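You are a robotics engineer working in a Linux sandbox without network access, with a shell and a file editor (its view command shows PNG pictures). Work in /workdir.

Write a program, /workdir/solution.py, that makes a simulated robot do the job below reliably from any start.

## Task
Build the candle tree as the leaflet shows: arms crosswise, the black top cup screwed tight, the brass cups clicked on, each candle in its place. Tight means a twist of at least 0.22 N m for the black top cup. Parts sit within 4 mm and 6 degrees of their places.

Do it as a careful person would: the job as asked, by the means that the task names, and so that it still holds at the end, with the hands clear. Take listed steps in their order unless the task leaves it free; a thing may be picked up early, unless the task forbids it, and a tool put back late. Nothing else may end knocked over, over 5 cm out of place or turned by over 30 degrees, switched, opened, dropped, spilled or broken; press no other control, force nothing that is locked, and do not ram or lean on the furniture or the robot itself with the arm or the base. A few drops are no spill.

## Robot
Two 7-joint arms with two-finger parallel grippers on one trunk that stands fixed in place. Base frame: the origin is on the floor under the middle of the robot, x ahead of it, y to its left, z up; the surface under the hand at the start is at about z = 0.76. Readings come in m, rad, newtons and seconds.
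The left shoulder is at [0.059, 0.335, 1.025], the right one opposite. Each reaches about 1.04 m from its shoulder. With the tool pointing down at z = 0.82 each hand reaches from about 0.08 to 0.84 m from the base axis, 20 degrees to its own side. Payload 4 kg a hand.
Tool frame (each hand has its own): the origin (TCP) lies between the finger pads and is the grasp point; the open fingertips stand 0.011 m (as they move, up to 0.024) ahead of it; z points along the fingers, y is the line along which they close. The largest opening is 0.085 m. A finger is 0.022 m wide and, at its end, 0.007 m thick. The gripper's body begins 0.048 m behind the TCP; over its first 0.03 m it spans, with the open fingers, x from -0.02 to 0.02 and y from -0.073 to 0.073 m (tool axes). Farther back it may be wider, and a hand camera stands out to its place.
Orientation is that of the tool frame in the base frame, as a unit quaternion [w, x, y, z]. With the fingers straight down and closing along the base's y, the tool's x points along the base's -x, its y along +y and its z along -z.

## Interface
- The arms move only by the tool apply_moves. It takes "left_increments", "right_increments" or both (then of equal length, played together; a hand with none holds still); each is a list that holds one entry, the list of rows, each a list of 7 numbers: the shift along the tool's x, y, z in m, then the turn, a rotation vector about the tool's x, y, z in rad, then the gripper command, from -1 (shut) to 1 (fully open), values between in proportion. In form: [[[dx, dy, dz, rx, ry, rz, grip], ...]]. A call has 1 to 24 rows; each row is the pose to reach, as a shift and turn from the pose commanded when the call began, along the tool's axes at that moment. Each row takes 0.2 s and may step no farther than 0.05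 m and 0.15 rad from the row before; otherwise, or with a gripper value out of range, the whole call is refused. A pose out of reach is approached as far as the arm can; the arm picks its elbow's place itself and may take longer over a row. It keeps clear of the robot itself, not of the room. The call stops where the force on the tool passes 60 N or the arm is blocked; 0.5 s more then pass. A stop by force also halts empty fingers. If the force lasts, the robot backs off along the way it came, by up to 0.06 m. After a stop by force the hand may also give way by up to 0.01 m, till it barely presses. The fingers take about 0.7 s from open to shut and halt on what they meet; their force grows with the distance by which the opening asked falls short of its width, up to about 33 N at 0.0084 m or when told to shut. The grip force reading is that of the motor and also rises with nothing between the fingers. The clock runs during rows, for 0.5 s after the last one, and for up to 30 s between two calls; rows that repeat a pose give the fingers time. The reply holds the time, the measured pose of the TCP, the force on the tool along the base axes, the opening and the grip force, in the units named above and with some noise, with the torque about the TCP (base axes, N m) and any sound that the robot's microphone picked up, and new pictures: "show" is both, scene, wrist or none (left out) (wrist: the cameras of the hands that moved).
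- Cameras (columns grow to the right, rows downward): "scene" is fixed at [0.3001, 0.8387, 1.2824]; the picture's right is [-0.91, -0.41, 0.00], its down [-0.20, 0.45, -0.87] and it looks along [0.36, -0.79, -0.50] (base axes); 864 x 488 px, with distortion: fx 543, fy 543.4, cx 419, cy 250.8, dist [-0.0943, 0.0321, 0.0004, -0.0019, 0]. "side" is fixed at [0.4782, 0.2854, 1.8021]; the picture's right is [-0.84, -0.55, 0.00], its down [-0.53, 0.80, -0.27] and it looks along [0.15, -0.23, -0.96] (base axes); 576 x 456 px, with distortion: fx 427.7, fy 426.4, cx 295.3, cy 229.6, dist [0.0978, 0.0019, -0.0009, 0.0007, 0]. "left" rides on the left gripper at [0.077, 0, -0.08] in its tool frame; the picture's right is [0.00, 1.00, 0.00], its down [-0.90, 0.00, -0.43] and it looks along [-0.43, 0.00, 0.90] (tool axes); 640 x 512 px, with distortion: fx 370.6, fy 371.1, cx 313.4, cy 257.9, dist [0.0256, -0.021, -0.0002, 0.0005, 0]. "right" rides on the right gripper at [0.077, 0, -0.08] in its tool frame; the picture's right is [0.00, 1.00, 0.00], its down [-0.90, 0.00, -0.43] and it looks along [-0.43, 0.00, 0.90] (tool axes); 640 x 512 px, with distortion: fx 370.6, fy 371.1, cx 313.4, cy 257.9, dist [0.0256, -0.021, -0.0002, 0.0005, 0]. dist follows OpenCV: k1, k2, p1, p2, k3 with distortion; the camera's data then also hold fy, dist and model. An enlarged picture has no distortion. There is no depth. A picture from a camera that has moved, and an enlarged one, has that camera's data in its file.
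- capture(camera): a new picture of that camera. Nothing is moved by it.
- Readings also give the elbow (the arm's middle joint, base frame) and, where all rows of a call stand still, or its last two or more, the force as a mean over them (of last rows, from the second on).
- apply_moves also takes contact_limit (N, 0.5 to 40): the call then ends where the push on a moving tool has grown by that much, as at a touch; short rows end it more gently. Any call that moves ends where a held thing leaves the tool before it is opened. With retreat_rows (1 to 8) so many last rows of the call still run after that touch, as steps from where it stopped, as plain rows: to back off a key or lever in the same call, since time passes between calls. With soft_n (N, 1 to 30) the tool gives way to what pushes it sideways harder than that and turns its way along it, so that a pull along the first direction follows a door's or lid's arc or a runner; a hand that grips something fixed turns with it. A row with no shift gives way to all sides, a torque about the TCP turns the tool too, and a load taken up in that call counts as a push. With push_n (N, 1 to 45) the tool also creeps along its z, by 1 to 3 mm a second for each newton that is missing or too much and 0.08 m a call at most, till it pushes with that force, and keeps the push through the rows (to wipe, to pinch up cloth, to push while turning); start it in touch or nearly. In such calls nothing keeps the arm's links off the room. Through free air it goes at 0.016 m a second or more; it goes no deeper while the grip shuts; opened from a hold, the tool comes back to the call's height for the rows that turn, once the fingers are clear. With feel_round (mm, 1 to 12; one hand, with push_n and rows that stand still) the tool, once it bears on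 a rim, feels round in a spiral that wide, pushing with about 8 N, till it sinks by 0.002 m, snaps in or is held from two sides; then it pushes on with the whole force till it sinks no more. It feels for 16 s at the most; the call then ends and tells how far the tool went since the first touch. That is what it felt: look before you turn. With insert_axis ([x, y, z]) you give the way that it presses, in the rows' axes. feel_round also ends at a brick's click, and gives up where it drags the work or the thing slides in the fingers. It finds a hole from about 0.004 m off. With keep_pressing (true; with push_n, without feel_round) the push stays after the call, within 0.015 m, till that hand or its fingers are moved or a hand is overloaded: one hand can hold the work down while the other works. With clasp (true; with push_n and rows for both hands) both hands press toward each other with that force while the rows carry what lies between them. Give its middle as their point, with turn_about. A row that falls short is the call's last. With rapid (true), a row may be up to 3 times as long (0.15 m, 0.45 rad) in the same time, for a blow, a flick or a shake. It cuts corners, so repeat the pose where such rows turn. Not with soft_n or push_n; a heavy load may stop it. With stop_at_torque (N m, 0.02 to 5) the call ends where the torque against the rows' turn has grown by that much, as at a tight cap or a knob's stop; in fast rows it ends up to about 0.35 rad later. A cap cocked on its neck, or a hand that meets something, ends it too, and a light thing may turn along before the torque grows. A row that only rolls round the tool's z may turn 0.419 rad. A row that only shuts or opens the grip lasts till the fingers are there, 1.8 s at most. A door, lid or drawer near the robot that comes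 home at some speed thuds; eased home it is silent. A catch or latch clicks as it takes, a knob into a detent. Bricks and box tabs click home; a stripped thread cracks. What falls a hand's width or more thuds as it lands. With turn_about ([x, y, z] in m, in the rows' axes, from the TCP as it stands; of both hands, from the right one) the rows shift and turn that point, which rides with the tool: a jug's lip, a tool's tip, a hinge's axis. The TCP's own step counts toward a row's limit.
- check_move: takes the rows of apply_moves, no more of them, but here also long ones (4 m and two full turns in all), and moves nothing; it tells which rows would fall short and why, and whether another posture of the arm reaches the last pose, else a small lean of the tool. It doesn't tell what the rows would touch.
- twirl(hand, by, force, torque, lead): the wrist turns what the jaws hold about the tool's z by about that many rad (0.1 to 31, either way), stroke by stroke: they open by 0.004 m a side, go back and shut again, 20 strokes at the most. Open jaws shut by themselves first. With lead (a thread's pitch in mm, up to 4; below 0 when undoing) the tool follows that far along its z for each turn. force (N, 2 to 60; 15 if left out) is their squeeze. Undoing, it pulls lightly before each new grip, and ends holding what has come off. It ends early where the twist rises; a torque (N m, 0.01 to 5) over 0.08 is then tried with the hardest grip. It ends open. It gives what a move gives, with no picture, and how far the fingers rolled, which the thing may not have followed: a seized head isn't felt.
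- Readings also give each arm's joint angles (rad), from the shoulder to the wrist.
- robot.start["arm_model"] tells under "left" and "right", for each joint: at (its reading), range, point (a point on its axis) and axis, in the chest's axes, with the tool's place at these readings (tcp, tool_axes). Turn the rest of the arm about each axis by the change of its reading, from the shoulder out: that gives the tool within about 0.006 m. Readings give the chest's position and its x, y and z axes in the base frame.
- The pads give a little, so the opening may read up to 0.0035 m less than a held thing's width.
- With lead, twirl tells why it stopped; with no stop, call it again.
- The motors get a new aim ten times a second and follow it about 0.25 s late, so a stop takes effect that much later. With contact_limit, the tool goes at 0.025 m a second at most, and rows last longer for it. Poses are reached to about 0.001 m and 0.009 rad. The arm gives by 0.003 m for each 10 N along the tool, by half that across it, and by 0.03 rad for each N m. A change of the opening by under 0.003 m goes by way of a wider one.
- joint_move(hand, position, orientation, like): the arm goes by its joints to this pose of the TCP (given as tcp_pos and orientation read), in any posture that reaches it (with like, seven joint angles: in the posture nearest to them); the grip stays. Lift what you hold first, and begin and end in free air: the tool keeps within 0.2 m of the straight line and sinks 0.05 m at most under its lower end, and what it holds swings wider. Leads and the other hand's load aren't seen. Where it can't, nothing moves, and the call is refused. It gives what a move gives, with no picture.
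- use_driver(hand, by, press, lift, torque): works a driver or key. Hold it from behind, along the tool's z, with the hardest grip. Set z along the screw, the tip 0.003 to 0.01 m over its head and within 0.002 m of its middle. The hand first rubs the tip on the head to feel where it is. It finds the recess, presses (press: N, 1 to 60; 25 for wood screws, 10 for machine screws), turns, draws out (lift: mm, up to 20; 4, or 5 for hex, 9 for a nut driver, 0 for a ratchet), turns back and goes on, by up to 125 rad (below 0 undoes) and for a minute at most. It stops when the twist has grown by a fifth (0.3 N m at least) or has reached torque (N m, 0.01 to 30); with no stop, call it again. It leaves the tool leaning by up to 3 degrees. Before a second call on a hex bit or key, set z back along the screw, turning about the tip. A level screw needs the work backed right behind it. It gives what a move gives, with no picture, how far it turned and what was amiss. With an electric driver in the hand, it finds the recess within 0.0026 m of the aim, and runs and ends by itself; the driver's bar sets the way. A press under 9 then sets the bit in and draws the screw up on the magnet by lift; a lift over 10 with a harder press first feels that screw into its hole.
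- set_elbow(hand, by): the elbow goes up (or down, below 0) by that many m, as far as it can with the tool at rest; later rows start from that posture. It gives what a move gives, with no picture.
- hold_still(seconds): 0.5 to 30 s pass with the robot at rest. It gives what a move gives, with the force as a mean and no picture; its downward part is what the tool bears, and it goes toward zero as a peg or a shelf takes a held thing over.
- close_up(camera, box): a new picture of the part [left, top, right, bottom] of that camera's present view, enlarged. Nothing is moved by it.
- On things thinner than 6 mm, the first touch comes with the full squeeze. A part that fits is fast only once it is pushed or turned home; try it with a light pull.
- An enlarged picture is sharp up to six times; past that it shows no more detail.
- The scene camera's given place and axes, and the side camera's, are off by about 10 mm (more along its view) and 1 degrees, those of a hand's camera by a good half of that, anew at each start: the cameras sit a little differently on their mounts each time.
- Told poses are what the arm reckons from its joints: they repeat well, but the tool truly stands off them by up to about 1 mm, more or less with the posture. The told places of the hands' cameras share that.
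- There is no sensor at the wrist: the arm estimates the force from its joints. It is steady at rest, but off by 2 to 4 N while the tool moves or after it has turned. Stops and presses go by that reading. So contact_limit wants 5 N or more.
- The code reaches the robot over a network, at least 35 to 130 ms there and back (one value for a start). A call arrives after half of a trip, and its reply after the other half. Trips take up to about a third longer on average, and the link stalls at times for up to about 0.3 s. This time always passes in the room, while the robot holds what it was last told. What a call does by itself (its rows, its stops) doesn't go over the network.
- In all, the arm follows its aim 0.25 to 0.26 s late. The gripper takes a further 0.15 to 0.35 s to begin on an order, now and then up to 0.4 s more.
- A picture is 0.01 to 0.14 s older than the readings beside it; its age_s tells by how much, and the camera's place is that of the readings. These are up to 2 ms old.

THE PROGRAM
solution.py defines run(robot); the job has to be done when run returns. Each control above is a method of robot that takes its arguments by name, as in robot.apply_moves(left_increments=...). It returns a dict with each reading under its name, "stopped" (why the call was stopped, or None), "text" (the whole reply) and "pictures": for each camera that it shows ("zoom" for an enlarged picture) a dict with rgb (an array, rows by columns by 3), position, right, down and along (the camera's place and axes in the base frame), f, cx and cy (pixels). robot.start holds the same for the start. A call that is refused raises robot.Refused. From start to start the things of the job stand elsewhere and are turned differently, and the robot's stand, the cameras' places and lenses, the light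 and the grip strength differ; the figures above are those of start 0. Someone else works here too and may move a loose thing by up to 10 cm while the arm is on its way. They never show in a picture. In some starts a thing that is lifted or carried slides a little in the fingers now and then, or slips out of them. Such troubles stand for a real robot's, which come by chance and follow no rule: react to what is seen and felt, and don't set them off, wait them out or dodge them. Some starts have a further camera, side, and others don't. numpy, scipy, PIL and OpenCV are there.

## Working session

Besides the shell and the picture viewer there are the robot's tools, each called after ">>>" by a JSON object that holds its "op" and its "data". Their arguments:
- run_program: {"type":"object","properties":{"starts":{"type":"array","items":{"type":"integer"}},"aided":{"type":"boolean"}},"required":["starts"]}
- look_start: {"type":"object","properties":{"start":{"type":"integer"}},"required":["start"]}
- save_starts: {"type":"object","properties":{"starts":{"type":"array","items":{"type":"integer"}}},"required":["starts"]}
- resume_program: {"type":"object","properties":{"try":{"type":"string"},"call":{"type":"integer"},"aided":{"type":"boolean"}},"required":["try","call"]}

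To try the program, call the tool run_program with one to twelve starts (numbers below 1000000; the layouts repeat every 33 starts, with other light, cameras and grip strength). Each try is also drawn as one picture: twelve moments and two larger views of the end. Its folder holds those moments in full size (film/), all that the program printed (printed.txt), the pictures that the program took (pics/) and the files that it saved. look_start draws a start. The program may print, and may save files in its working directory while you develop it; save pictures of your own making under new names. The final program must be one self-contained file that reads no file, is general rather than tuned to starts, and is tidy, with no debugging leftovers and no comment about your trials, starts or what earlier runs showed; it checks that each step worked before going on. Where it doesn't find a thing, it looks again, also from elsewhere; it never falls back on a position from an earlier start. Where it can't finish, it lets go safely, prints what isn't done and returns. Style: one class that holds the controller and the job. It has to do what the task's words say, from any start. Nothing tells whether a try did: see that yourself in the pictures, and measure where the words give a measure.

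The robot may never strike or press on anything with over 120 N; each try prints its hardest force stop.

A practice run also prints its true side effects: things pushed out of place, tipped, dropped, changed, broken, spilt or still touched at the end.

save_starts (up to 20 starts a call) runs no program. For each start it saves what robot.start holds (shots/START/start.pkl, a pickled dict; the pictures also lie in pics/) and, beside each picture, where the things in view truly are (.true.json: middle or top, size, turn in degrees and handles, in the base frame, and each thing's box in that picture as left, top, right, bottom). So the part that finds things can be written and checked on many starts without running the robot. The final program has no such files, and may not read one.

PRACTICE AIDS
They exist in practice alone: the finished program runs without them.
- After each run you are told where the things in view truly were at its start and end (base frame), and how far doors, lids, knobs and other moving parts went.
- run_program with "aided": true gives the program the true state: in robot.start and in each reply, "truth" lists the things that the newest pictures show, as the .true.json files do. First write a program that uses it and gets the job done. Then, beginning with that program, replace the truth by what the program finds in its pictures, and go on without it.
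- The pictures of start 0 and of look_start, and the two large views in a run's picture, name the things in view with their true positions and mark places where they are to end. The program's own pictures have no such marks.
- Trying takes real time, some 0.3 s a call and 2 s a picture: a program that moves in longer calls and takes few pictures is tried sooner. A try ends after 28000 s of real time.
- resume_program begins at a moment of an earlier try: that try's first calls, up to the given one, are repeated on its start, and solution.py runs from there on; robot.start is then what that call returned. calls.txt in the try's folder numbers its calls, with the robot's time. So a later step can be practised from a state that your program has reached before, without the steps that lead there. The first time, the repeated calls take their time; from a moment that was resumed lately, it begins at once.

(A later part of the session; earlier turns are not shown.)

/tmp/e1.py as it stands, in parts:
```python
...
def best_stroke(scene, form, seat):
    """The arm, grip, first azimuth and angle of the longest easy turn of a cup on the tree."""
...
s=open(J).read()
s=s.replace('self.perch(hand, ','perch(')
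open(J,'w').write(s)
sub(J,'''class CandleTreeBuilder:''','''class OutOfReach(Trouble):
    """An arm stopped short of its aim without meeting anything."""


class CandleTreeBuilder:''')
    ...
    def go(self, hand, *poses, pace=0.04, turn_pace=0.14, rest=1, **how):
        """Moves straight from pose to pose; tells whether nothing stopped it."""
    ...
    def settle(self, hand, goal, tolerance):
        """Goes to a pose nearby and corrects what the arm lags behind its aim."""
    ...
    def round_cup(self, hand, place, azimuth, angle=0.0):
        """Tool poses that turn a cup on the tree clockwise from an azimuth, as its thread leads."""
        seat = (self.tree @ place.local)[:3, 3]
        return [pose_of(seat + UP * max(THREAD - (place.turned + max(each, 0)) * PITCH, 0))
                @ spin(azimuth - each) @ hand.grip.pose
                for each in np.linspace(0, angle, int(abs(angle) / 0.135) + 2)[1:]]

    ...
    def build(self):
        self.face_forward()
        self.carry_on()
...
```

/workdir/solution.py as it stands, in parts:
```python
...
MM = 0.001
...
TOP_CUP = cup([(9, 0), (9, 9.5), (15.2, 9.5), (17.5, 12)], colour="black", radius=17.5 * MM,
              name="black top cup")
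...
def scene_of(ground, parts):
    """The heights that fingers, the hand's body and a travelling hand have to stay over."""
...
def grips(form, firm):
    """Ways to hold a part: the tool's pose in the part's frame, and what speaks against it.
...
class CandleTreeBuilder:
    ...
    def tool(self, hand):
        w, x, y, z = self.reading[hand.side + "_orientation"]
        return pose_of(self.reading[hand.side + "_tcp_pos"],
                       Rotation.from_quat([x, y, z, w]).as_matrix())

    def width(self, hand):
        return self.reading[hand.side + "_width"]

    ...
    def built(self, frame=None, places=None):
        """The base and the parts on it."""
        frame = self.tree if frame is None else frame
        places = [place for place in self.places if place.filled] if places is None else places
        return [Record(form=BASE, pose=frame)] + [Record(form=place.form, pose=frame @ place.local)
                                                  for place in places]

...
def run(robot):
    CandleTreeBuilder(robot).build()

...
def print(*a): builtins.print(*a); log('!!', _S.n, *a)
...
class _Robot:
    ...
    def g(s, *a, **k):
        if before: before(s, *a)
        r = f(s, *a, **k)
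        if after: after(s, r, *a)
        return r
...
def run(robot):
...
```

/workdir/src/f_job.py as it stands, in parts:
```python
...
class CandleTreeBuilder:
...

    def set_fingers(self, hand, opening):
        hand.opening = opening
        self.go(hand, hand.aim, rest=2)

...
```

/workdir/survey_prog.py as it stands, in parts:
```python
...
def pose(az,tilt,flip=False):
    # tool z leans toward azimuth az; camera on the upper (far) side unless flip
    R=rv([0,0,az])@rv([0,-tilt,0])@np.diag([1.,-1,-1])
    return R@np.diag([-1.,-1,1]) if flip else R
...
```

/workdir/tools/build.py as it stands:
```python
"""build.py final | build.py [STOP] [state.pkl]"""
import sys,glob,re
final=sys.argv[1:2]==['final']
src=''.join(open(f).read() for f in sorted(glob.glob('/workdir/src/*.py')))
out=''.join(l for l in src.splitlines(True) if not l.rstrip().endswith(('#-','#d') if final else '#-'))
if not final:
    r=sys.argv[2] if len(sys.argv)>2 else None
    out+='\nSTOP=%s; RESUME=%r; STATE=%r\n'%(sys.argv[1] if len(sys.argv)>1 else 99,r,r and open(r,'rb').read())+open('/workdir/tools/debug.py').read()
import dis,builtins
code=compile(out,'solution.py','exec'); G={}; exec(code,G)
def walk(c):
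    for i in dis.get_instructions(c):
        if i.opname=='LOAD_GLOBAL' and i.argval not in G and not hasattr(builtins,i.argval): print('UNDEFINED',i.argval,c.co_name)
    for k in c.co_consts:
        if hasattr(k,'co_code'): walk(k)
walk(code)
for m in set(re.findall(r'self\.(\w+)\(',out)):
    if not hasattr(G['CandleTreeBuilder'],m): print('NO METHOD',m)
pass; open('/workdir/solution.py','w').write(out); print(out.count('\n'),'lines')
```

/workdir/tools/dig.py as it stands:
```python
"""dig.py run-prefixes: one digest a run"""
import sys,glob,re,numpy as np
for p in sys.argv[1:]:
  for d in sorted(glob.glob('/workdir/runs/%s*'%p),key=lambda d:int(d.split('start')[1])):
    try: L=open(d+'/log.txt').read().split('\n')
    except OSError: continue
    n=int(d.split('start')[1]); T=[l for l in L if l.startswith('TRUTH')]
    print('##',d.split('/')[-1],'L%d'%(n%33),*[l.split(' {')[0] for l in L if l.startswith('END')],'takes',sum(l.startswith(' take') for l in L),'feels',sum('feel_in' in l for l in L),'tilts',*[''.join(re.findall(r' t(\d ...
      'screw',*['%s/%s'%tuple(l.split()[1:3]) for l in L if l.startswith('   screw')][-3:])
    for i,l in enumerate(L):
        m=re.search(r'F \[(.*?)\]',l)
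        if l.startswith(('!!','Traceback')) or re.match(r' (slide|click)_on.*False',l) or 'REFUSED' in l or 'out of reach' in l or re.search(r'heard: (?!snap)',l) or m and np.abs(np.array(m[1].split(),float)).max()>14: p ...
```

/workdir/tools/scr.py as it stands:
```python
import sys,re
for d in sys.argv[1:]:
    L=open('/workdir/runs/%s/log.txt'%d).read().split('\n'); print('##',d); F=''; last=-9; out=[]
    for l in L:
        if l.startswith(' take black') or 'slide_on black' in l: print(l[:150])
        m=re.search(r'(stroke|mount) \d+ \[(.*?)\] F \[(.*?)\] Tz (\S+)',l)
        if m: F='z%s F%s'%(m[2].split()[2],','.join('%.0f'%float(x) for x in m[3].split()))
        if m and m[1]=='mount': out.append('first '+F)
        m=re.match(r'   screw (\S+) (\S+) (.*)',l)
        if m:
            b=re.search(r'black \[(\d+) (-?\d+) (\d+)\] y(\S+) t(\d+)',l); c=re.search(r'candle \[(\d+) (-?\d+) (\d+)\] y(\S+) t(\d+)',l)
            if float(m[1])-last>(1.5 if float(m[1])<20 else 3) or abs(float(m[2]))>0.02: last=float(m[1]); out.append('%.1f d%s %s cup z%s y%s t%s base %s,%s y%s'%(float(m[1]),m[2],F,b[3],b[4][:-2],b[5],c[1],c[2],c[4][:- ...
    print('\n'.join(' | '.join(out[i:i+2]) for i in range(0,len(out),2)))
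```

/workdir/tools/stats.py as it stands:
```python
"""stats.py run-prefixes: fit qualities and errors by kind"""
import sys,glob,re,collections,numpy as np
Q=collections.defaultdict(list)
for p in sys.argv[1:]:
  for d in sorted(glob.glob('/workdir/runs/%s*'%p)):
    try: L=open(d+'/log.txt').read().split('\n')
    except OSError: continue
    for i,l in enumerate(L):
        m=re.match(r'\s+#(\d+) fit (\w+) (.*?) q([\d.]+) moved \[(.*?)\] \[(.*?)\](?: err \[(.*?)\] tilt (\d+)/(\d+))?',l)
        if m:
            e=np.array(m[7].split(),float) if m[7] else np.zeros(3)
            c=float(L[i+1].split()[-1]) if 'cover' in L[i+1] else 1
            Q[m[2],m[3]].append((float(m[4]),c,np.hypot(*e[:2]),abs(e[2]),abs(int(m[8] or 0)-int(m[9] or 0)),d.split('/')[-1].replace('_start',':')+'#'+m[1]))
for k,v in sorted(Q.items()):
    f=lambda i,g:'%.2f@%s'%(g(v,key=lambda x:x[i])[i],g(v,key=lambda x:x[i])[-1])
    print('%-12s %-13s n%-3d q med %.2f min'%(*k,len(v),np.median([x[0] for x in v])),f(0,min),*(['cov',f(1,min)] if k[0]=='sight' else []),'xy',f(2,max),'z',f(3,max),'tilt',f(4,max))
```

```bash
cd /workdir && ls runs/025_start63 | grep -v '^f[0-9]' | grep -v state | head -20; cat runs/025_start63/printed.txt | tail -30; python tools/scr.py 025_start63 025_start45 025_start34 | cut -c1-230
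```

```text
calls.txt
film
film.png
log.txt
pics
printed.txt
solution.py
Setback: the red bead isn't where it was seen.
Setback: the black top cup doesn't get fast.
Setback: the black top cup doesn't get fast.
Setback: the black top cup doesn't get fast.
Setback: the black top cup doesn't get fast.
Setback: the black top cup doesn't get fast.
Setback: the tree isn't where it was.
The candle tree is built.
## 025_start63
 take black top cup [585.2 -407.0 775.0] lean 0 right cost 0.2 tilt 0.55 [-6.6 0.0 40.3] twist 0.5>0.5 to [645.6 15.2 893.2]
 slide_on black top cup True [0.1 0.3 5.8]
first z942.1 F2,-0,6 | 3.9 d-0.004 z938.9 F-2,1,1 cup z913 y16 t0 base 645,15 y-90
6.5 d0.002 z937.7 F-1,-1,-2 cup z912 y-139 t0 base 645,15 y-90 | 9.2 d-0.001 z936.7 F-0,2,-1 cup z912 y75 t0 base 645,15 y-90
11.8 d0.001 z937.2 F-0,-3,0 cup z911 y-69 t0 base 645,15 y-90 | 14.4 d-0.001 z935.7 F-2,-4,-0 cup z911 y147 t0 base 645,15 y-90
17.0 d0.002 z936.5 F-2,1,-0 cup z910 y3 t0 base 645,15 y-90 | 19.6 d0.001 z935.6 F-2,-1,1 cup z910 y-141 t0 base 645,15 y-90
22.9 d0.001 z934.9 F-2,-0,-0 cup z909 y42 t0 base 645,15 y-90 | 26.2 d-0.001 z934.4 F-5,-1,1 cup z909 y-137 t0 base 645,15 y-90
29.4 d-0.0 z934.1 F-2,-2,1 cup z909 y-144 t0 base 645,15 y-90 | 32.7 d-0.005 z934.8 F-1,4,-1 cup z909 y-146 t0 base 646,15 y-91
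36.0 d-0.004 z934.2 F-2,1,1 cup z909 y-148 t0 base 646,15 y-92 | 39.3 d-0.0 z933.5 F-0,0,-2 cup z909 y-150 t0 base 646,16 y-92
42.3 d0.0 z933.9 F0,1,0 cup z909 y-152 t0 base 646,15 y-93 | 45.4 d-0.006 z933.7 F-2,1,0 cup z909 y-154 t0 base 646,15 y-93
48.4 d-0.001 z933.2 F-1,2,2 cup z909 y-155 t0 base 646,15 y-93 | 51.4 d0.004 z933.6 F-1,0,2 cup z909 y-156 t0 base 646,15 y-94
54.4 d0.007 z934.1 F-1,0,1 cup z909 y-157 t0 base 646,15 y-94 | 57.5 d-0.003 z934.0 F-0,-1,2 cup z909 y-158 t0 base 646,15 y-94
60.5 d0.007 z933.1 F-2,-1,2 cup z909 y-160 t0 base 645,15 y-95 | 63.5 d0.003 z933.1 F-1,0,2 cup z909 y-160 t0 base 645,15 y-95
66.6 d0.003 z933.9 F0,1,1 cup z909 y-162 t0 base 645,14 y-96 | 69.8 d-0.0 z933.8 F0,1,1 cup z909 y-163 t0 base 645,14 y-96
73.1 d-0.001 z933.9 F-4,1,-0 cup z909 y-163 t0 base 645,14 y-96 | 76.0 d0.03 z933.8 F1,-2,-2 cup z909 y-168 t0 base 645,12 y-101
79.3 d0.005 z933.8 F-0,1,3 cup z909 y-171 t0 base 646,11 y-103 | 80.3 d0.034 z933.9 F-0,3,4 cup z909 y-173 t0 base 647,11 y-104
83.6 d0.001 z934.3 F-2,1,-2 cup z909 y-174 t0 base 647,11 y-105 | 86.8 d0.002 z934.1 F1,-1,0 cup z909 y-175 t0 base 647,11 y-105
90.1 d-0.007 z934.6 F2,2,-1 cup z909 y-176 t0 base 648,11 y-106 | 93.4 d0.001 z933.8 F2,-1,1 cup z909 y-177 t0 base 648,11 y-107
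96.4 d0.04 z933.8 F2,-5,-0 cup z909 y-180 t0 base 646,11 y-110 | 98.1 d0.115 z933.5 F2,-2,-0 cup z909 y173 t0 base 648,8 y-117
## 025_start45
 take black top cup [621.7 -299.6 775.0] lean 0 left cost 0.6 tilt 1.00 [-10.6 0.0 36.5] twist 0.3>0.4 to [739.5 94.3 893.8]
 slide_on black top cup True [-0.6 -0.4 5.7]
first z935.2 F1,-2,1 | 3.1 d-0.001 z937.8 F-2,-4,-1 cup z913 y113 t0 base 739,95 y1
5.0 d0.001 z937.5 F-3,-4,-1 cup z913 y7 t0 base 739,95 y1 | 6.8 d0.002 z937.4 F-0,-3,-3 cup z912 y-98 t0 base 739,95 y1
8.6 d0.003 z937.4 F-3,-0,2 cup z912 y157 t0 base 739,95 y1 | 10.5 d-0.001 z936.6 F-2,-3,0 cup z912 y53 t0 base 739,94 y0
12.3 d0.002 z936.3 F0,-3,-1 cup z911 y-51 t0 base 738,94 y0 | 14.1 d0.001 z935.9 F-4,1,-0 cup z911 y-148 t0 base 738,94 y0
16.0 d-0.0 z935.6 F-2,-2,1 cup z911 y106 t0 base 738,94 y0 | 17.8 d0.001 z935.3 F-3,-3,-2 cup z910 y-2 t0 base 738,94 y0
19.6 d-0.0 z934.9 F-1,-2,-1 cup z910 y-109 t0 base 738,94 y0 | 22.7 d-0.003 z934.2 F-2,-1,0 cup z909 y71 t0 base 738,94 y0
25.7 d0.0 z934.4 F-2,2,1 cup z909 y-84 t0 base 738,94 y0 | 26.3 d0.026 z934.2 F-1,-3,-1 cup z909 y-90 t0 base 737,94 y-2
27.0 d0.021 z934.0 F-2,-1,0 cup z909 y-92 t0 base 737,94 y-2 | 30.0 d-0.003 z933.8 F-1,-1,-3 cup z909 y-96 t0 base 736,94 y-3
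33.1 d0.004 z933.7 F5,-3,-0 cup z909 y-98 t0 base 736,94 y-4 | 35.5 d0.024 z933.8 F0,-2,-1 cup z909 y-102 t0 base 735,94 y-6
38.6 d0.0 z933.7 F0,-0,-0 cup z909 y-104 t0 base 734,93 y-7 | 41.6 d0.005 z933.4 F-1,1,1 cup z909 y-107 t0 base 734,93 y-7
44.7 d0.001 z933.7 F-1,1,2 cup z909 y-109 t0 base 733,93 y-8 | 46.8 d0.026 z933.6 F-1,-6,-0 cup z909 y-112 t0 base 732,93 y-10
48.6 d0.022 z933.5 F0,-5,0 cup z909 y-114 t0 base 730,93 y-12 | 51.1 d0.021 z934.4 F3,-0,-2 cup z909 y-116 t0 base 729,92 y-14
52.9 d0.051 z933.4 F2,-1,-4 cup z909 y-120 t0 base 729,92 y-17 | 54.4 d0.022 z934.2 F-1,-2,0 cup z909 y-124 t0 base 728,90 y-20
54.8 d0.045 z933.3 F2,3,-1 cup z909 y-127 t0 base 730,92 y-23 | 55.4 d0.037 z933.4 F-2,2,1 cup z909 y-129 t0 base 732,92 y-25
55.7 d0.036 z933.3 F-1,2,-2 cup z909 y-132 t0 base 733,91 y-27 | 58.7 d0.009 z933.7 F1,2,-2 cup z909 y-135 t0 base 734,91 y-30
60.6 d0.047 z934.1 F1,2,0 cup z909 y-139 t0 base 736,91 y-34 | 63.6 d0.001 z933.8 F-2,4,0 cup z909 y-142 t0 base 737,90 y-36
64.2 d0.028 z933.1 F1,3,-2 cup z909 y-143 t0 base 738,90 y-37 | 64.5 d0.027 z933.3 F-1,-0,1 cup z909 y-145 t0 base 739,90 y-39
67.6 d0.004 z934.3 F3,-1,0 cup z909 y-149 t0 base 740,89 y-42 | 70.6 d0.034 z933.5 F0,-2,-0 cup z909 y-152 t0 base 739,89 y-45
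70.9 d0.072 z933.8 F-3,-4,2 cup z909 y-156 t0 base 735,90 y-49
## 025_start34
 take black top cup [615.1 -58.4 775.0] lean 0 left cost 0.3 tilt 0.55 [-6.6 0.0 40.3] twist 0.7>0.8 to [747.9 14.5 893.3]
 slide_on black top cup True [-0.8 -0.3 5.0]
first z939.4 F-1,-8,2 | 3.1 d0.003 z937.3 F-1,-3,3 cup z913 y-2 t0 base 747,13 y-86
5.0 d-0.0 z936.5 F1,2,0 cup z913 y-110 t0 base 747,13 y-86 | 6.8 d0.004 z936.3 F-5,1,0 cup z912 y143 t0 base 747,14 y-86
8.6 d0.004 z935.3 F-2,1,1 cup z912 y36 t0 base 747,14 y-86 | 10.5 d-0.0 z935.5 F-4,2,2 cup z912 y-72 t0 base 747,14 y-86
12.3 d0.002 z934.7 F-5,3,1 cup z911 y179 t0 base 747,14 y-87 | 14.1 d0.005 z934.6 F-3,2,0 cup z911 y71 t0 base 747,14 y-87
16.0 d0.003 z933.9 F-2,3,3 cup z911 y-36 t0 base 748,14 y-87 | 17.8 d0.01 z933.8 F-0,2,-0 cup z910 y-145 t0 base 748,14 y-88
19.6 d0.009 z932.6 F-4,4,2 cup z910 y108 t0 base 748,14 y-88 | 22.7 d-0.002 z932.6 F-4,-0,-0 cup z909 y-73 t0 base 749,15 y-89
25.1 d0.04 z931.9 F-3,3,-0 cup z909 y144 t0 base 751,16 y-92 | 25.4 d0.195 z931.8 F4,-1,1 cup z909 y128 t0 base 752,12 y-103
```

```bash
cd /workdir && python tools/dig.py 025 | cut -c1-200; python tools/stats.py 025 | head -60
```

```text
## 025_start33 L0 END #586 1010s real 2025s cpu 73s takes 18 feels 0 tilts 000001010000101 screw 25.735/0.016 26.084/0.005 26.433/0.136
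    122 slide_on long arm False [0.3 -1.0 3.2]
    686 !! 585 The candle tree is built.
## 025_start34 L1 END #553 942s real 1946s cpu 82s takes 16 feels 0 tilts 00180000011001100 screw 24.818/-0.001 25.124/0.04 25.429/0.195
    58 !! 64 Setback: the long arm isn't where it was seen.
    640 !! 552 The candle tree is built.
## 025_start35 L2 END #621 1063s real 2187s cpu 95s takes 18 feels 0 tilts 000000010000010 screw 26.171/0.004 26.498/0.001 26.825/0.171
    180 !! 166 Setback: the black top cup slipped out of the fingers.
    627 #544 923s r travel 14 [560.5 -194.8 876.7] F [0.6 0.8 0.1] Tz 0.02 w0.0 heard: thud stopped in row 14 (right hand): the held thing left the tool; the commanded pose is no
    628 !! 544 Setback: the white candle slipped out of the fingers.
    709 !! 620 The candle tree is built.
## 025_start40 L7 END #591 1028s real 2073s cpu 79s takes 17 feels 0 tilts 000000002000002 screw 25.778/-0.003 26.138/-0.004 26.498/0.079
    387 !! 336 Setback: the brass cup isn't where it was seen.
    675 !! 590 The candle tree is built.
## 025_start42 L9 END #729 1321s real 2677s cpu 109s takes 17 feels 2 tilts 000003010000301 screw 30.491/0.003 30.796/0.004 31.101/0.115
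    102 slide_on long arm False [0.1 1.4 3.3]
    115 slide_on long arm False [-0.6 2.3 3.4]
    129 slide_on long arm False [0.1 1.8 3.1]
    131 !! 131 Setback: the long arm doesn't go on.
    195 !! 198 Setback: no short arm is to be seen.
    462 !! 429 Setback: the tree isn't where it was.
    822 !! 728 The candle tree is built.
## 025_start44 L11 END #662 1141s real 2382s cpu 99s takes 16 feels 0 tilts 00180000120002100 screw 37.952/-0.002 38.279/0.021 38.606/0.115
    150 #146 304s l travel 12 [308.8 345.3 941.2] F [-1.2 -1.3 0.4] Tz -0.17 w85.2 left hand out of reach, approached as far as the arm can: row 7 (row 7: joint 4 at its end (1 i
    444 !! 370 Setback: the black top cup doesn't get fast.
    787 !! 661 The candle tree is built.
## 025_start45 L12 END #1171 1939s real 4251s cpu 202s takes 19 feels 0 tilts 000003001001030 screw 70.328/0.001 70.633/0.034 70.939/0.072
    159 !! 153 Setback: the short arm isn't where it was seen.
    205 !! 204 Setback: the short arm slipped out of the fingers.
    598 !! 523 Setback: the black top cup doesn't get fast.
    789 !! 678 Setback: the black top cup doesn't get fast.
    798 #692 1192s l travel 12 [705.8 540.0 1075.8] F [-0.8 2. 0. ] Tz -0.24 w85.1 left hand out of reach, approached as far as the arm can: row 7 (row 7: joint 1 at its end (1 i
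    976 !! 829 Setback: the black top cup doesn't get fast.
    1389 !! 1170 The candle tree is built.
## 025_start46 L13 END #535 915s real 1873s cpu 67s takes 17 feels 0 tilts 000001020001020 screw 25.735/-0.001 26.084/0.021 26.433/0.095
    634 !! 534 The candle tree is built.
## 025_start49 L16 END #1107 2222s real 4056s cpu 328s takes 21 feels 1 tilts 001800001101010 screw 25.778/0.003 26.138/0.005 26.498/0.086
    663 !! 564 Setback: there is no way to take the green candle.
    704 !! 614 Setback: there is no way to take the green candle.
    744 !! 663 Setback: there is no way to take the green candle.
    784 !! 712 Setback: there is no way to take the green candle.
    824 !! 761 Setback: there is no way to take the red candle.
    865 !! 811 Setback: there is no way to take the red candle.
    905 !! 860 Setback: there is no way to take the red candle.
    945 !! 909 Setback: there is no way to take the red candle.
    985 !! 958 Setback: there is no way to take the green candle.
    1024 !! 1006 Setback: there is no way to take the green candle.
    1064 !! 1055 Setback: there is no way to take the green candle.
    1104 !! 1104 Setback: there is no way to take the green candle.
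    1107 !! 1106 Not fitted: green candle, red candle.
## 025_start52 L19 END #514 859s real 1763s cpu 67s takes 16 feels 0 tilts 01800001000000010 screw 25.778/0.0 26.138/-0.0 26.498/0.095
    607 !! 513 The candle tree is built.
## 025_start58 L25 END #322 554s real 905s cpu 61s takes 18 feels 0 tilts 0 screw
    358 !! 321 Not fitted: long arm, red bead, short arm, white bead, black top cup, brass cup, brass cup, brass cup, brass cup, green candle, green candle, white candle, white c
## 025_start63 L30 END #1409 2408s real 5481s cpu 268s takes 20 feels 1 tilts 00180001001000110 screw 97.455/-0.001 97.792/-0.001 98.128/0.115
    83 !! 84 Setback: the red bead isn't where it was seen.
    490 !! 420 Setback: the black top cup doesn't get fast.
    676 !! 570 Setback: the black top cup doesn't get fast.
    860 !! 718 Setback: the black top cup doesn't get fast.
    870 #733 1276s l travel 12 [704.7 541.6 1075.1] F [1.9 0. 1.3] Tz -0.06 w85.1 left hand out of reach, approached as far as the arm can: row 7 (row 7: joint 1 at its end (1 is
    872 #736 joint_move REFUSED it found no way there; nothing moved
    1035 !! 859 Setback: the black top cup doesn't get fast.
    1040 #864 joint_move REFUSED it found no way there; nothing moved
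    1210 !! 1000 Setback: the black top cup doesn't get fast.
    1523 !! 1264 Setback: the tree isn't where it was.
    1682 !! 1408 The candle tree is built.
examine      black top cup n4   q med 0.79 min 0.64@025:33#212 xy 0.86@025:33#212 z 0.20@025:35#209 tilt 0.00@025:33#212
examine      brass cup     n4   q med 0.86 min 0.74@025:40#382 xy 1.36@025:45#992 z 1.20@025:45#992 tilt 1.00@025:42#595
examine      green bead    n3   q med 0.60 min 0.55@025:44#44 xy 1.08@025:44#44 z 0.90@025:52#42 tilt 1.00@025:52#42
examine      green candle  n20  q med 0.78 min 0.60@025:40#439 xy 8.12@025:49#1049 z 1.80@025:49#811 tilt 0.00@025:33#61
examine      long arm      n19  q med 0.49 min 0.39@025:49#61 xy 2.02@025:42#66 z 1.10@025:49#61 tilt 3.00@025:46#75
examine      red bead      n1   q med 0.86 min 0.86@025:52#110 xy 0.40@025:52#110 z 0.40@025:52#110 tilt 0.00@025:52#110
examine      red candle    n18  q med 0.79 min 0.78@025:49#435 xy 1.46@025:49#435 z 2.00@025:49#435 tilt 0.00@025:45#60
examine      short arm     n15  q med 0.54 min 0.45@025:34#158 xy 1.40@025:42#243 z 0.70@025:35#113 tilt 2.00@025:35#113
examine      white bead    n4   q med 0.93 min 0.92@025:44#149 xy 1.06@025:63#175 z 0.90@025:44#149 tilt 0.00@025:34#185
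examine      white candle  n13  q med 0.95 min 0.63@025:52#484 xy 1.53@025:34#502 z 0.80@025:52#484 tilt 0.00@025:33#518
locate_tree  tree          n1053 q med 0.63 min 0.00@025:63#1264 xy 3.54@025:42#429 z 1.80@025:63#1328 tilt 1.00@025:44#432
look_in_hand black top cup n22  q med 0.85 min 0.75@025:35#225 xy 1.26@025:34#214 z 1.00@025:44#187 tilt 1.00@025:33#224
look_in_hand brass cup     n99  q med 0.84 min 0.60@025:45#1004 xy 1.77@025:34#346 z 1.60@025:34#346 tilt 1.00@025:34#373
look_in_hand green bead    n24  q med 0.62 min 0.37@025:44#59 xy 1.41@025:52#53 z 1.50@025:52#53 tilt 2.00@025:34#45
look_in_hand green candle  n47  q med 0.83 min 0.41@025:35#459 xy 1.44@025:34#454 z 1.40@025:42#638 tilt 3.00@025:35#459
look_in_hand long arm      n34  q med 0.62 min 0.47@025:35#76 xy 2.22@025:45#99 z 4.40@025:58#91 tilt 5.00@025:44#87
look_in_hand red bead      n24  q med 0.76 min 0.49@025:44#110 xy 1.75@025:42#188 z 1.10@025:42#192 tilt 180.00@025:52#122
look_in_hand red candle    n25  q med 0.89 min 0.67@025:33#504 xy 1.94@025:42#674 z 1.60@025:33#500 tilt 1.00@025:33#500
look_in_hand short arm     n24  q med 0.57 min 0.36@025:45#139 xy 3.10@025:45#139 z 7.00@025:45#139 tilt 4.00@025:42#252
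look_in_hand white bead    n22  q med 0.80 min 0.60@025:45#280 xy 1.75@025:34#194 z 1.00@025:40#145 tilt 180.00@025:34#194
look_in_hand white candle  n56  q med 0.78 min 0.34@025:49#554 xy 1.89@025:44#626 z 1.90@025:52#497 tilt 2.00@025:46#495
sight        black top cup n68  q med 0.82 min 0.03@025:35#201 cov 0.01@025:35#199 xy 325.48@025:35#199 z 133.20@025:35#203 tilt 57.00@025:35#201
sight        brass cup     n158 q med 0.80 min 0.00@025:40#336 cov 0.00@025:40#336 xy 119.11@025:40#372 z 1.20@025:45#1057 tilt 2.00@025:40#374
sight        green bead    n36  q med 0.56 min 0.34@025:34#39 cov 0.37@025:40#49 xy 1.35@025:34#55 z 1.30@025:52#63 tilt 1.00@025:33#39
sight        green candle  n114 q med 0.64 min 0.06@025:49#600 cov 0.00@025:49#598 xy 198.34@025:49#1041 z 1.60@025:33#580 tilt 5.00@025:33#580
sight        long arm      n51  q med 0.59 min 0.01@025:34#105 cov 0.00@025:34#64 xy 520.26@025:34#103 z 52.20@025:34#103 tilt 7.00@025:58#108
sight        red bead      n41  q med 0.79 min 0.00@025:63#84 cov 0.00@025:63#84 xy 154.16@025:63#121 z 62.10@025:63#121 tilt 180.00@025:52#132
sight        red candle    n63  q med 0.71 min 0.09@025:49#940 cov 0.00@025:49#793 xy 325.80@025:49#797 z 174.50@025:49#893 tilt 90.00@025:49#944
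sight        short arm     n49  q med 0.51 min 0.00@025:45#153 cov -0.09@025:45#239 xy 556.14@025:45#187 z 98.20@025:45#239 tilt 4.00@025:35#116
sight        white bead    n33  q med 0.95 min 0.62@025:49#142 cov 0.22@025:44#154 xy 2.01@025:42#284 z 0.70@025:34#188 tilt 180.00@025:34#205
sight        white candle  n121 q med 0.80 min 0.12@025:35#580 cov -0.47@025:45#1164 xy 120.70@025:35#578 z 2.10@025:49#564 tilt 6.00@025:45#1168
```

```bash
cd /workdir && head -5 runs/025_start63/calls.txt | cut -c1-200; for s in 63 45 34 46; do echo "## $s"; awk '/take black/{f=1} f' runs/025_start$s/log.txt | grep -E "stroke|set_fingers|screw" | sed -E 's/.*(stroke|set_fingers).*F (\[.*\]) Tz (\S+) w(\S+).*/\1 \3 w\4/; s/ +screw (\S+) (\S+).*/@\1/' | tr '\n' ' ' | sed 's/set_fingers/F/g; s/stroke/s/g' | cut -c1-1900; echo; done
```

```text
1 5.0 s apply_moves
2 9.6 s apply_moves
3 13.9 s apply_moves
4 14.0 s capture
5 17.1 s apply_moves
## 63
F -0.04 w27.6 F -0.21 w43.0 F 0.1 w28.0 s 0.29 w28.0 @3.918 F 0.25 w43.0 F -0.04 w27.6 s 0.34 w26.9 @6.536 F 0.38 w43.0 F -0.01 w27.3 s 0.28 w26.9 @9.154 F 0.21 w43.0 F -0.02 w27.3 s 0.21 w26.9 @11.772 F 0.33 w43.0 F 0.01 w27.3 s 0.38 w26.2 @14.39 F 0.33 w43.0 F -0.13 w27.3 s 0.15 w26.2 @17.008 F 0.39 w43.0 F 0.06 w27.3 s 0.28 w26.2 @19.626 F 0.45 w43.0 F 0.02 w27.3 s 0.06 w26.9 @21.363 s 0.2 w26.9 @21.657 s -0.03 w26.2 @21.95 s 0.27 w26.2 @22.244 F 0.26 w43.0 F -0.36 w27.3 s 0.0 w26.9 @22.571 s 0.23 w26.9 @22.898 s -0.09 w26.9 @23.226 s 0.15 w26.9 @23.553 s 0.1 w26.9 @23.88 s 0.14 w26.9 @24.207 s -0.03 w26.2 @24.535 s 0.26 w26.2 @24.862 F 0.23 w43.0 F -0.04 w27.3 s -0.19 w26.9 @25.189 s 0.18 w26.9 @25.516 s 0.01 w26.9 @25.844 s 0.4 w26.9 @26.171 s 0.12 w28.0 @26.498 s -0.05 w26.9 @26.825 s 0.04 w28.0 @27.153 s 0.25 w26.9 @27.48 F 0.09 w43.0 F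 -0.22 w27.3 s 0.18 w27.6 @27.807 s -0.16 w27.3 @28.134 s 0.29 w27.6 @28.462 s 0.06 w27.3 @28.789 s 0.06 w28.0 @29.116 s 0.28 w27.3 @29.443 s 0.18 w28.0 @29.771 s -0.48 w26.9 @30.098 F -0.3 w43.0 F -0.21 w27.6 s 0.19 w27.6 @30.425 s 0.18 w27.6 @30.752 s 0.26 w27.6 @31.08 s 0.07 w27.6 @31.407 s 0.22 w27.6 @31.734 s -0.11 w27.3 @32.061 s 0.31 w27.6 @32.389 s 0.17 w27.3 @32.716 F -0.1 w42.7 F -0.29 w27.6 s 0.47 w27.3 @33.043 s 0.24 w27.6 @33.37 s 0.04 w27.6 @33.698 s 0.15 w27.6 @34.025 s 0.21 w27.6 @34.352 s 0.02 w27.6 @34.679 s 0.35 w27.6 @35.007 s 0.1 w27.6 @35.334 F -0.09 w42.7 F -0.11 w28.0 s 0.2 w27.3 @35.661 s 0.06 w27.6 @35.988 s 0.07 w27.3 @36.316 s 0.07 w27.6 @36.643 s 0.34 w27.6 @36.97 s 0.07 w27.6 @37.297 s 0.24 w27.6 @37.625 s 0.17 w27.6 @37.952 F 0.23 w42.7 F 0.14 w42.7 F 0.07 w28.0 s 0.19 w27.3 @38.289 s -0.12 w28.0 @38.625 s 0.38 w27.3 @38.962 s -0.11 w27.6 @39.298 s 0.4 w27.6 @39.635 s -0.08 w27.6 @39.972 s 0.3 w27.6 @40.308 F 0.09 w42.7 F -0.17 w28.0 s 0.12 w26.9 @40.645 s 0.29 w28.0 @40.981 s -0.04 w27.3 @41.318 s 

## 45
F -0.03 w27.1 F 0.03 w43.2 F -0.13 w27.7 s 0.21 w27.7 @3.133 F 0.23 w42.9 F -0.08 w27.7 s 0.2 w27.7 @4.965 F 0.1 w42.9 F 0.12 w28.1 s 0.24 w28.1 @6.798 F 0.27 w43.2 F 0.05 w28.1 s -0.05 w28.1 @8.63 F 0.03 w43.2 F -0.02 w28.1 s 0.2 w28.1 @10.463 F 0.18 w43.2 F -0.04 w28.1 s 0.19 w27.7 @12.296 F 0.04 w43.2 F -0.05 w27.7 s 0.07 w26.7 @14.128 F 0.1 w43.2 F 0.05 w26.7 s 0.14 w26.7 @15.961 F 0.13 w43.2 F -0.1 w27.1 s 0.13 w26.7 @17.793 F 0.31 w43.2 F -0.04 w27.1 s -0.06 w26.7 @19.626 F 0.11 w43.2 F 0.31 w27.1 s -0.06 w26.7 @21.363 s 0.05 w26.7 @21.459 F 0.02 w43.2 F -0.26 w27.1 s 0.01 w27.1 @21.764 s 0.08 w27.1 @22.069 s 0.13 w27.1 @22.375 s 0.1 w27.1 @22.68 s -0.05 w26.7 @22.986 s 0.2 w26.7 @23.291 F 0.24 w43.2 F -0.03 w27.1 s 0.15 w27.1 @23.597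 s -0.19 w27.1 @23.902 s 0.13 w27.1 @24.207 s 0.02 w27.1 @24.513 s -0.06 w27.1 @24.818 s 0.32 w27.1 @25.124 F 0.29 w43.2 F -0.04 w27.1 s 0.22 w27.7 @25.429 s -0.07 w27.7 @25.735 s 0.2 w27.1 @26.04 s 0.28 w28.1 @26.345 s 0.21 w26.7 @26.651 s 0.11 w28.1 @26.956 F -0.01 w43.2 F -0.2 w28.1 s 0.27 w26.7 @27.262 s 0.21 w28.1 @27.567 s 0.2 w26.7 @27.873 s 0.11 w28.1 @28.178 s 0.03 w26.7 @28.484 s 0.3 w28.1 @28.789 F 0.13 w43.2 F 0.1 w28.1 s 0.27 w26.4 @29.094 s 0.08 w28.1 @29.4 s 0.01 w26.7 @29.705 s 0.19 w28.1 @30.011 s 0.1 w26.7 @30.316 s 0.07 w28.1 @30.622 F -0.01 w43.2 F -0.05 w28.1 s 0.15 w26.7 @30.927 s 0.17 w28.1 @31.232 s 0.24 w26.7 @31.538 s 0.1 w28.1 @31.843 s 0.12 w27.1 @32.149 s 0.31 w28.1 @32.454 F -0.03 w43.2 F -0.11 w28.1 s 0.06 w26.7 @32.76 s 0.28 w28.1 @33.065 s 0.06 w27.1 @33.37 s 0.18 w28.1 @33.676 s 0.23 w27.1 @33.981 s 0.12 w27.7 @34.287 F -0.29 w43.2 F 0.01 w28.1 s 0.01 w27.1 @34.592 s 0.4 w28.1 @34.898 s -0.2 w27.1 @35.203 s 0.19 w27.7 @35.508 s -0.09 w27.7 @35.814 s 0.13 w27.7 @36.119 F -0.02 w42.9 F 0.08 w27.7 s -0.04 w27.7 @36.425 s 0.24 w27.7 @36.73 s -0.01 w27.7 @37.036 s 0.33 w27.7 @37.341 s -0.15 w27.7 @37.646

## 34
F -0.16 w27.9 F 0.45 w42.8 F -0.01 w26.9 s -0.1 w26.9 @3.133 F -0.45 w42.8 F -0.13 w26.9 s -0.4 w26.9 @4.965 F -0.38 w42.8 F 0.05 w26.9 s 0.3 w26.9 @6.798 F 0.38 w42.8 F -0.04 w27.3 s 0.09 w26.9 @8.63 F -0.12 w42.8 F 0.02 w27.3 s 0.23 w26.9 @10.463 F 0.19 w42.8 F 0.32 w26.9 s 0.22 w26.9 @12.296 F 0.21 w42.8 F -0.14 w27.3 s -0.02 w26.9 @14.128 F -0.06 w42.8 F -0.12 w27.3 s 0.14 w26.9 @15.961 F 0.03 w42.8 F 0.07 w27.3 s -0.09 w26.9 @17.793 F -0.23 w42.8 F 0.11 w27.3 s 0.34 w26.9 @19.626 F 0.36 w42.8 F -0.15 w27.3 s 0.2 w26.9 @21.363 s -0.08 w26.9 @21.459 F -0.31 w42.8 F 0.0 w27.3 s 0.2 w27.3 @21.764 s 0.0 w27.3 @22.069 s -0.21 w27.3 @22.375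 s 0.16 w26.9 @22.68 s -0.2 w26.9 @22.986 s 0.03 w26.9 @23.291 F -0.03 w42.8 F 0.08 w26.9 s -0.08 w26.9 @23.597 s 0.09 w26.9 @23.902 s 0.08 w26.9 @24.207 s -0.11 w26.9 @24.513 s 0.35 w26.9 @24.818 s 0.37 w26.9 @25.124 F -0.02 w42.8 F -0.06 w27.3 s 0.16 w27.5 @25.429 F 0.05 w43.3 F 0.24 w26.9 F -0.21 w49.6 F 0.19 w27.9 F -0.08 w50.0 F -0.07 w27.5 F 0.02 w49.6 F 0.11 w27.3 F 0.04 w50.4 F -0.04 w20.4 F 0.16 w33.6 F -0.08 w20.4 F -0.03 w33.6 F -0.1 w20.4 F -0.03 w34.0 F 0.08 w20.4 F -0.22 w34.0 F 0.16 w19.9 F 0.04 w34.0 

## 46
F -0.05 w26.9 F 0.28 w42.8 F -0.1 w26.9 s 0.38 w26.9 @3.394 F 0.22 w42.8 F -0.15 w27.5 s 0.38 w27.5 @5.489 F 0.25 w43.5 F 0.34 w27.9 s 0.49 w27.9 @7.583 F 0.32 w42.8 F 0.08 w26.9 s 0.16 w26.9 @9.678 F 0.33 w42.8 F -0.15 w27.5 s 0.32 w27.5 @11.772 F 0.27 w43.5 F 0.18 w27.9 s 0.15 w27.9 @13.866 F -0.01 w42.8 F -0.13 w27.2 s 0.38 w26.9 @15.961 F 0.24 w42.8 F 0.13 w27.5 s 0.26 w26.9 @18.055 F 0.32 w42.8 F -0.03 w27.9 s 0.05 w27.5 @20.15 F 0.12 w42.8 F -0.26 w27.5 s 0.19 w27.5 @21.363 s 0.28 w27.5 @21.657 s -0.2 w27.5 @21.95 s 0.14 w27.5 @22.244 F 0.21 w42.8 F -0.18 w26.9 s 0.11 w26.9 @22.593 s -0.05 w26.9 @22.942 s 0.31 w26.9 @23.291 s 0.03 w26.9 @23.64 s 0.15 w26.9 @23.989 s -0.06 w26.9 @24.338 F -0.07 w42.8 F -0.3 w27.5 s 0.2 w27.5 @24.687 s 0.09 w27.5 @25.036 s 0.0 w26.9 @25.386 s 0.39 w26.9 @25.735 s 0.41 w26.9 @26.084 s 0.18 w27.9 @26.433 F -0.34 w42.8 F -0.09 w26.9 F -0.02 w50.0 F 0.12 w27.2 F 0.24 w50.0 F -0.01 w27.5 F -0.02 w50.3 F -0.16 w26.9 F -0.09 w50.0 F -0.05 w20.4 F -0.2 w34.0 F -0.05 w20.1 F -0.27 w33.7 F -0.22 w20.1 F 0.13 w34.0 F 0.14 w20.4 F 0.09 w34.0 F -0.04 w20.4 F 0.25 w26.9 F -0.02 w20.1 F -0.11 w34.0 
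```

```bash
cd /workdir && ls runs/025_start63/state*; grep -n -E "screw (2[3-6])|set_fingers|fasten" runs/025_start63/log.txt | sed -n 28,62p | cut -c1-170; grep -rn "twirl" runs/*/printed.txt runs/*/log.txt 2>/dev/null | head; grep -l "twist" runs/*/printed.txt runs/*/log.txt 2>/dev/null
```

```text
runs/025_start63/state0036.pkl
runs/025_start63/state0055.pkl
runs/025_start63/state0061.pkl
runs/025_start63/state0081.pkl
runs/025_start63/state0123.pkl
runs/025_start63/state0142.pkl
runs/025_start63/state0148.pkl
runs/025_start63/state0169.pkl
runs/025_start63/state0175.pkl
runs/025_start63/state0194.pkl
runs/025_start63/state0203.pkl
runs/025_start63/state0222.pkl
runs/025_start63/state0241.pkl
runs/025_start63/state0459.pkl
runs/025_start63/state0608.pkl
runs/025_start63/state0756.pkl
runs/025_start63/state0898.pkl
runs/025_start63/state1038.pkl
runs/025_start63/state1087.pkl
runs/025_start63/state1112.pkl
runs/025_start63/state1137.pkl
runs/025_start63/state1163.pkl
runs/025_start63/state1189.pkl
runs/025_start63/state1209.pkl
runs/025_start63/state1228.pkl
runs/025_start63/state1234.pkl
runs/025_start63/state1247.pkl
runs/025_start63/state1253.pkl
runs/025_start63/state1308.pkl
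runs/025_start63/state1316.pkl
runs/025_start63/state1335.pkl
runs/025_start63/state1353.pkl
runs/025_start63/state1359.pkl
runs/025_start63/state1372.pkl
runs/025_start63/state1378.pkl
runs/025_start63/state1397.pkl
285:      #271 528s l fasten 20 [639.8 10.1 935.9] F [ 1.2 -0.9  0.6] Tz 0.18 w43.0
287:      #273 530s l set_fingers 3 [639.9 10.2 936.6] F [ 1.3 -1.9  0.6] Tz 0.01 w27.3
291:      #276 538s l set_fingers 3 [646.8 21.3 935.9] F [-2.  -1.5 -1.2] Tz 0.33 w43.0
292:      #277 543s l fasten 20 [640.5 9.7 936.8] F [-0.8  0.2 -0.8] Tz 0.03 w43.0
294:      #279 546s l set_fingers 3 [640.4 10.5 937.0] F [-2.8  2.9 -0.2] Tz -0.13 w27.3
298:      #282 553s l set_fingers 3 [646.5 21.2 936.7] F [-0.4 -3.   0.2] Tz 0.39 w43.0
299:      #283 557s l fasten 20 [640.5 10.4 936.1] F [ 0.3 -0.8 -0.1] Tz 0.06 w43.0
301:      #285 560s l set_fingers 3 [640.5 10.9 936.1] F [-0.6 -0.6 -0.7] Tz 0.06 w27.3
305:      #288 567s l set_fingers 3 [646.9 22.0 935.7] F [-2.  -0.2  1.5] Tz 0.45 w43.0
306:      #289 572s l fasten 20 [640.2 10.0 935.2] F [1.1 1.4 1.3] Tz 0.08 w43.0
308:      #291 574s l set_fingers 3 [640.3 10.4 935.3] F [0.4 1.5 1.9] Tz 0.02 w27.3
321:      #300 587s l set_fingers 3 [646.8 22.1 934.7] F [-3.7  0.  -0.3] Tz 0.26 w43.0
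322:      #301 592s l fasten 20 [640.2 10.6 934.8] F [-0.8  1.2  0.7] Tz -0.14 w43.0
324:      #303 594s l set_fingers 3 [640.4 10.6 935.1] F [-1.2  1.3  0.9] Tz -0.36 w27.3
333:   screw 23.226 0.0 candle [645 15 831] y-90.0 t0; black [645 15 909] y24.0 t0;
336:   screw 23.553 -0.001 candle [645 15 831] y-90.0 t0; black [645 15 909] y5.0 t0;
339:   screw 23.88 0.002 candle [645 15 831] y-90.0 t0; black [645 15 909] y-14.0 t0;
342:   screw 24.207 0.001 candle [645 15 831] y-90.0 t0; black [645 15 909] y-32.0 t0;
345:   screw 24.535 0.002 candle [645 15 831] y-90.0 t0; black [645 15 909] y-50.0 t0;
348:   screw 24.862 -0.002 candle [645 15 831] y-90.0 t0; black [645 15 909] y-69.0 t0;
349:      #320 615s l set_fingers 3 [646.6 21.1 934.6] F [-1.5 -0.5  0.3] Tz 0.23 w43.0
350:      #321 620s l fasten 20 [640.1 10.7 934.2] F [0.9 1.5 0.5] Tz -0.1 w43.0
352:      #323 622s l set_fingers 3 [640.4 10.3 934.8] F [-0.3  2.1  0.1] Tz -0.04 w27.3
355:   screw 25.189 0.002 candle [645 15 831] y-90.0 t0; black [645 15 909] y-83.0 t0;
358:   screw 25.516 0.001 candle [645 15 831] y-90.0 t0; black [645 15 909] y-102.0 t0;
361:   screw 25.844 0.002 candle [645 15 831] y-90.0 t0; black [645 15 909] y-120.0 t0;
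364:   screw 26.171 -0.001 candle [645 15 831] y-90.0 t0; black [645 15 909] y-137.0 t0;
367:   screw 26.498 0.001 candle [645 15 831] y-90.0 t0; black [645 15 909] y-142.0 t0;
370:   screw 26.825 0.001 candle [645 15 831] y-90.0 t0; black [645 15 909] y-142.0 t0;
377:      #340 644s l set_fingers 3 [646.4 21.2 934.5] F [-0.4 -1.   0.3] Tz 0.09 w43.0
378:      #341 648s l fasten 20 [639.9 10.5 933.9] F [-1.4 -1.  -0.2] Tz -0.54 w43.0
380:      #343 651s l set_fingers 3 [640.1 10.3 934.4] F [-1.  -0.2  0.3] Tz -0.22 w27.3
405:      #360 673s l set_fingers 3 [646.3 20.8 934.4] F [ 2.  -1.3  1.1] Tz -0.3 w43.0
406:      #361 678s l fasten 20 [640.6 10.7 935.0] F [ 1.8  2.8 -0.7] Tz -0.29 w43.0
408:      #363 680s l set_fingers 3 [640.3 10.3 934.8] F [ 1.3  1.9 -0.8] Tz -0.21 w27.6
runs/011_start21/log.txt:25:twirl r t 129.0 p [0.5468, 0.1428, 1.0041] F [-2.5, -0.8, -0.5] T [0.13, -0.41, 0.02] w 0.0 23.4 the jaws are shut, and hold nothing ['fingers rolled: 0.0', 'strokes: 0', 'stopped: the jaws are shut, and hold nothing']
runs/011_start21/log.txt:27:twirl r t 131.3 p [0.5468, 0.1428, 1.0042] F [-2.8, -1.2, -0.6] T [0.14, -0.43, -0.02] w 0.0 24.6 the jaws are shut, and hold nothing ['fingers rolled: 0.0', 'strokes: 0', 'stopped: the jaws are shut, and hold nothing']
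runs/011_start21/log.txt:29:twirl r t 133.6 p [0.5468, 0.1428, 1.0042] F [-2.5, -0.6, -0.4] T [0.02, -0.43, 0.01] w 0.0 24.1 the jaws are shut, and hold nothing ['fingers rolled: 0.0', 'strokes: 0', 'stopped: the jaws are shut, and hold nothing']
runs/012_start21/log.txt:31:twirl r t 198.6 p [0.5567, 0.1102, 0.9375] F [-0.5, 0.6, 1.0] T [-0.05, -0.14, 0.04] w 0.0414 0.0  ['fingers rolled: 6.283', 'strokes: 5']
runs/012_start21/log.txt:33:twirl r t 234.0 p [0.5563, 0.1103, 0.9361] F [-0.9, 1.5, 0.8] T [-0.23, -0.27, 0.05] w 0.0411 0.0  ['fingers rolled: 6.283', 'strokes: 4']
runs/012_start21/log.txt:35:twirl r t 268.7 p [0.5562, 0.1103, 0.9348] F [-0.2, 0.4, 1.0] T [-0.09, -0.18, 0.02] w 0.0411 0.1  ['fingers rolled: 6.283', 'strokes: 4']
runs/013_start21/log.txt:49:twirl r t 254.5 p [0.5565, 0.1102, 0.9233] F [1.6, 0.2, -1.2] T [0.13, 0.31, -0.11] w 0.0507 0.1  ['fingers rolled: 6.283', 'strokes: 3']
runs/013_start21/log.txt:51:twirl r t 279.8 p [0.5567, 0.1103, 0.9241] F [1.5, -0.1, -1.4] T [0.08, 0.14, -0.03] w 0.05 0.1 the twist at the wrist rose to the torque asked for ['fingers rolled: 0.541', 'strokes: 2']
runs/013_start21/log.txt
runs/022_start21/log.txt
runs/022_start3/log.txt
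runs/023_start21/log.txt
runs/023_start3/log.txt
runs/023_start4/log.txt
runs/023_start5/log.txt
runs/024_start3/log.txt
runs/025_start33/log.txt
runs/025_start34/log.txt
runs/025_start35/log.txt
runs/025_start40/log.txt
runs/025_start42/log.txt
runs/025_start44/log.txt
runs/025_start45/log.txt
runs/025_start46/log.txt
runs/025_start49/log.txt
runs/025_start52/log.txt
runs/025_start58/log.txt
runs/025_start63/log.txt
```

```bash
cd /workdir && cat > tools/exp.py <<'EOF'
"""exp.py state.pkl experiment.py : debug build whose carry_on is replaced"""
import sys,subprocess
subprocess.run(['python','/workdir/tools/build.py','99',sys.argv[1]])
open('/workdir/solution.py','a').write('\n'+open(sys.argv[2]).read()+'\nCandleTreeBuilder.carry_on = experiment\n')
EOF
mkdir -p exp && cat > exp/common.py <<'EOF'
def prep(s, turned):
    place = s.steps[5][0]; place.turned = turned
    others = [o for o in s.places if o.filled and o is not place]
    scene = scene_of(s.ground, s.built(places=others) + s.loose)
    side, grip, az, angle = best_stroke(scene, place.form, (s.tree @ place.local)[:3, 3])
    for h in s.hands.values(): h.aim = s.tool(h)
    h = s.hands[side]; h.grip, h.opening, h.load = grip, grip.gape, None
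    return place, h, az, angle
def rel(s, h, tag):
    T = s.reading.get('truth') or []
    c = [t for t in T if 'black' in t['name']][0]; b = [t for t in T if 'base' in t['name']][0]
    builtins.print(tag, 'rel', c['yaw'] - b['yaw'], 'base', b['yaw'], 'Tz', s.reading[h.side + '_torque'][2], 'w', s.width(h), 'gf', s.reading[h.side + '_grasp_force'])
    return c
EOF
cat exp/common.py - > exp/e1.py <<'EOF'
def experiment(s):
    place, h, az, angle = prep(s, 24.862)
    h.grip = [g for g in grips(TOP_CUP, True) if abs(g.pose[0, 2]) < 0.01][0]
    s.go(h, *s.round_cup(h, place, az - angle / 2))
    s.settle(h, *s.round_cup(h, place, az - angle / 2), MM)
    builtins.print(rel(s, h, 'start'))
    for tq in (0.1, 0.15, 0.22, 0.22, 0.3, 0.3, 0.4, 0.5, 0.7):
        s.reading = s.robot.twirl(hand=h.side, by=2.5, force=15, lead=1.25, torque=tq)
        rel(s, h, 'twirl %s' % tq); builtins.print('    ', [l for l in s.reading['text'].split('\n') if not l.startswith(('t:', 'left_', 'right_', 'chest'))])
EOF
python tools/exp.py runs/025_start63/state0241.pkl exp/e1.py
```

```text
1783 lines
```

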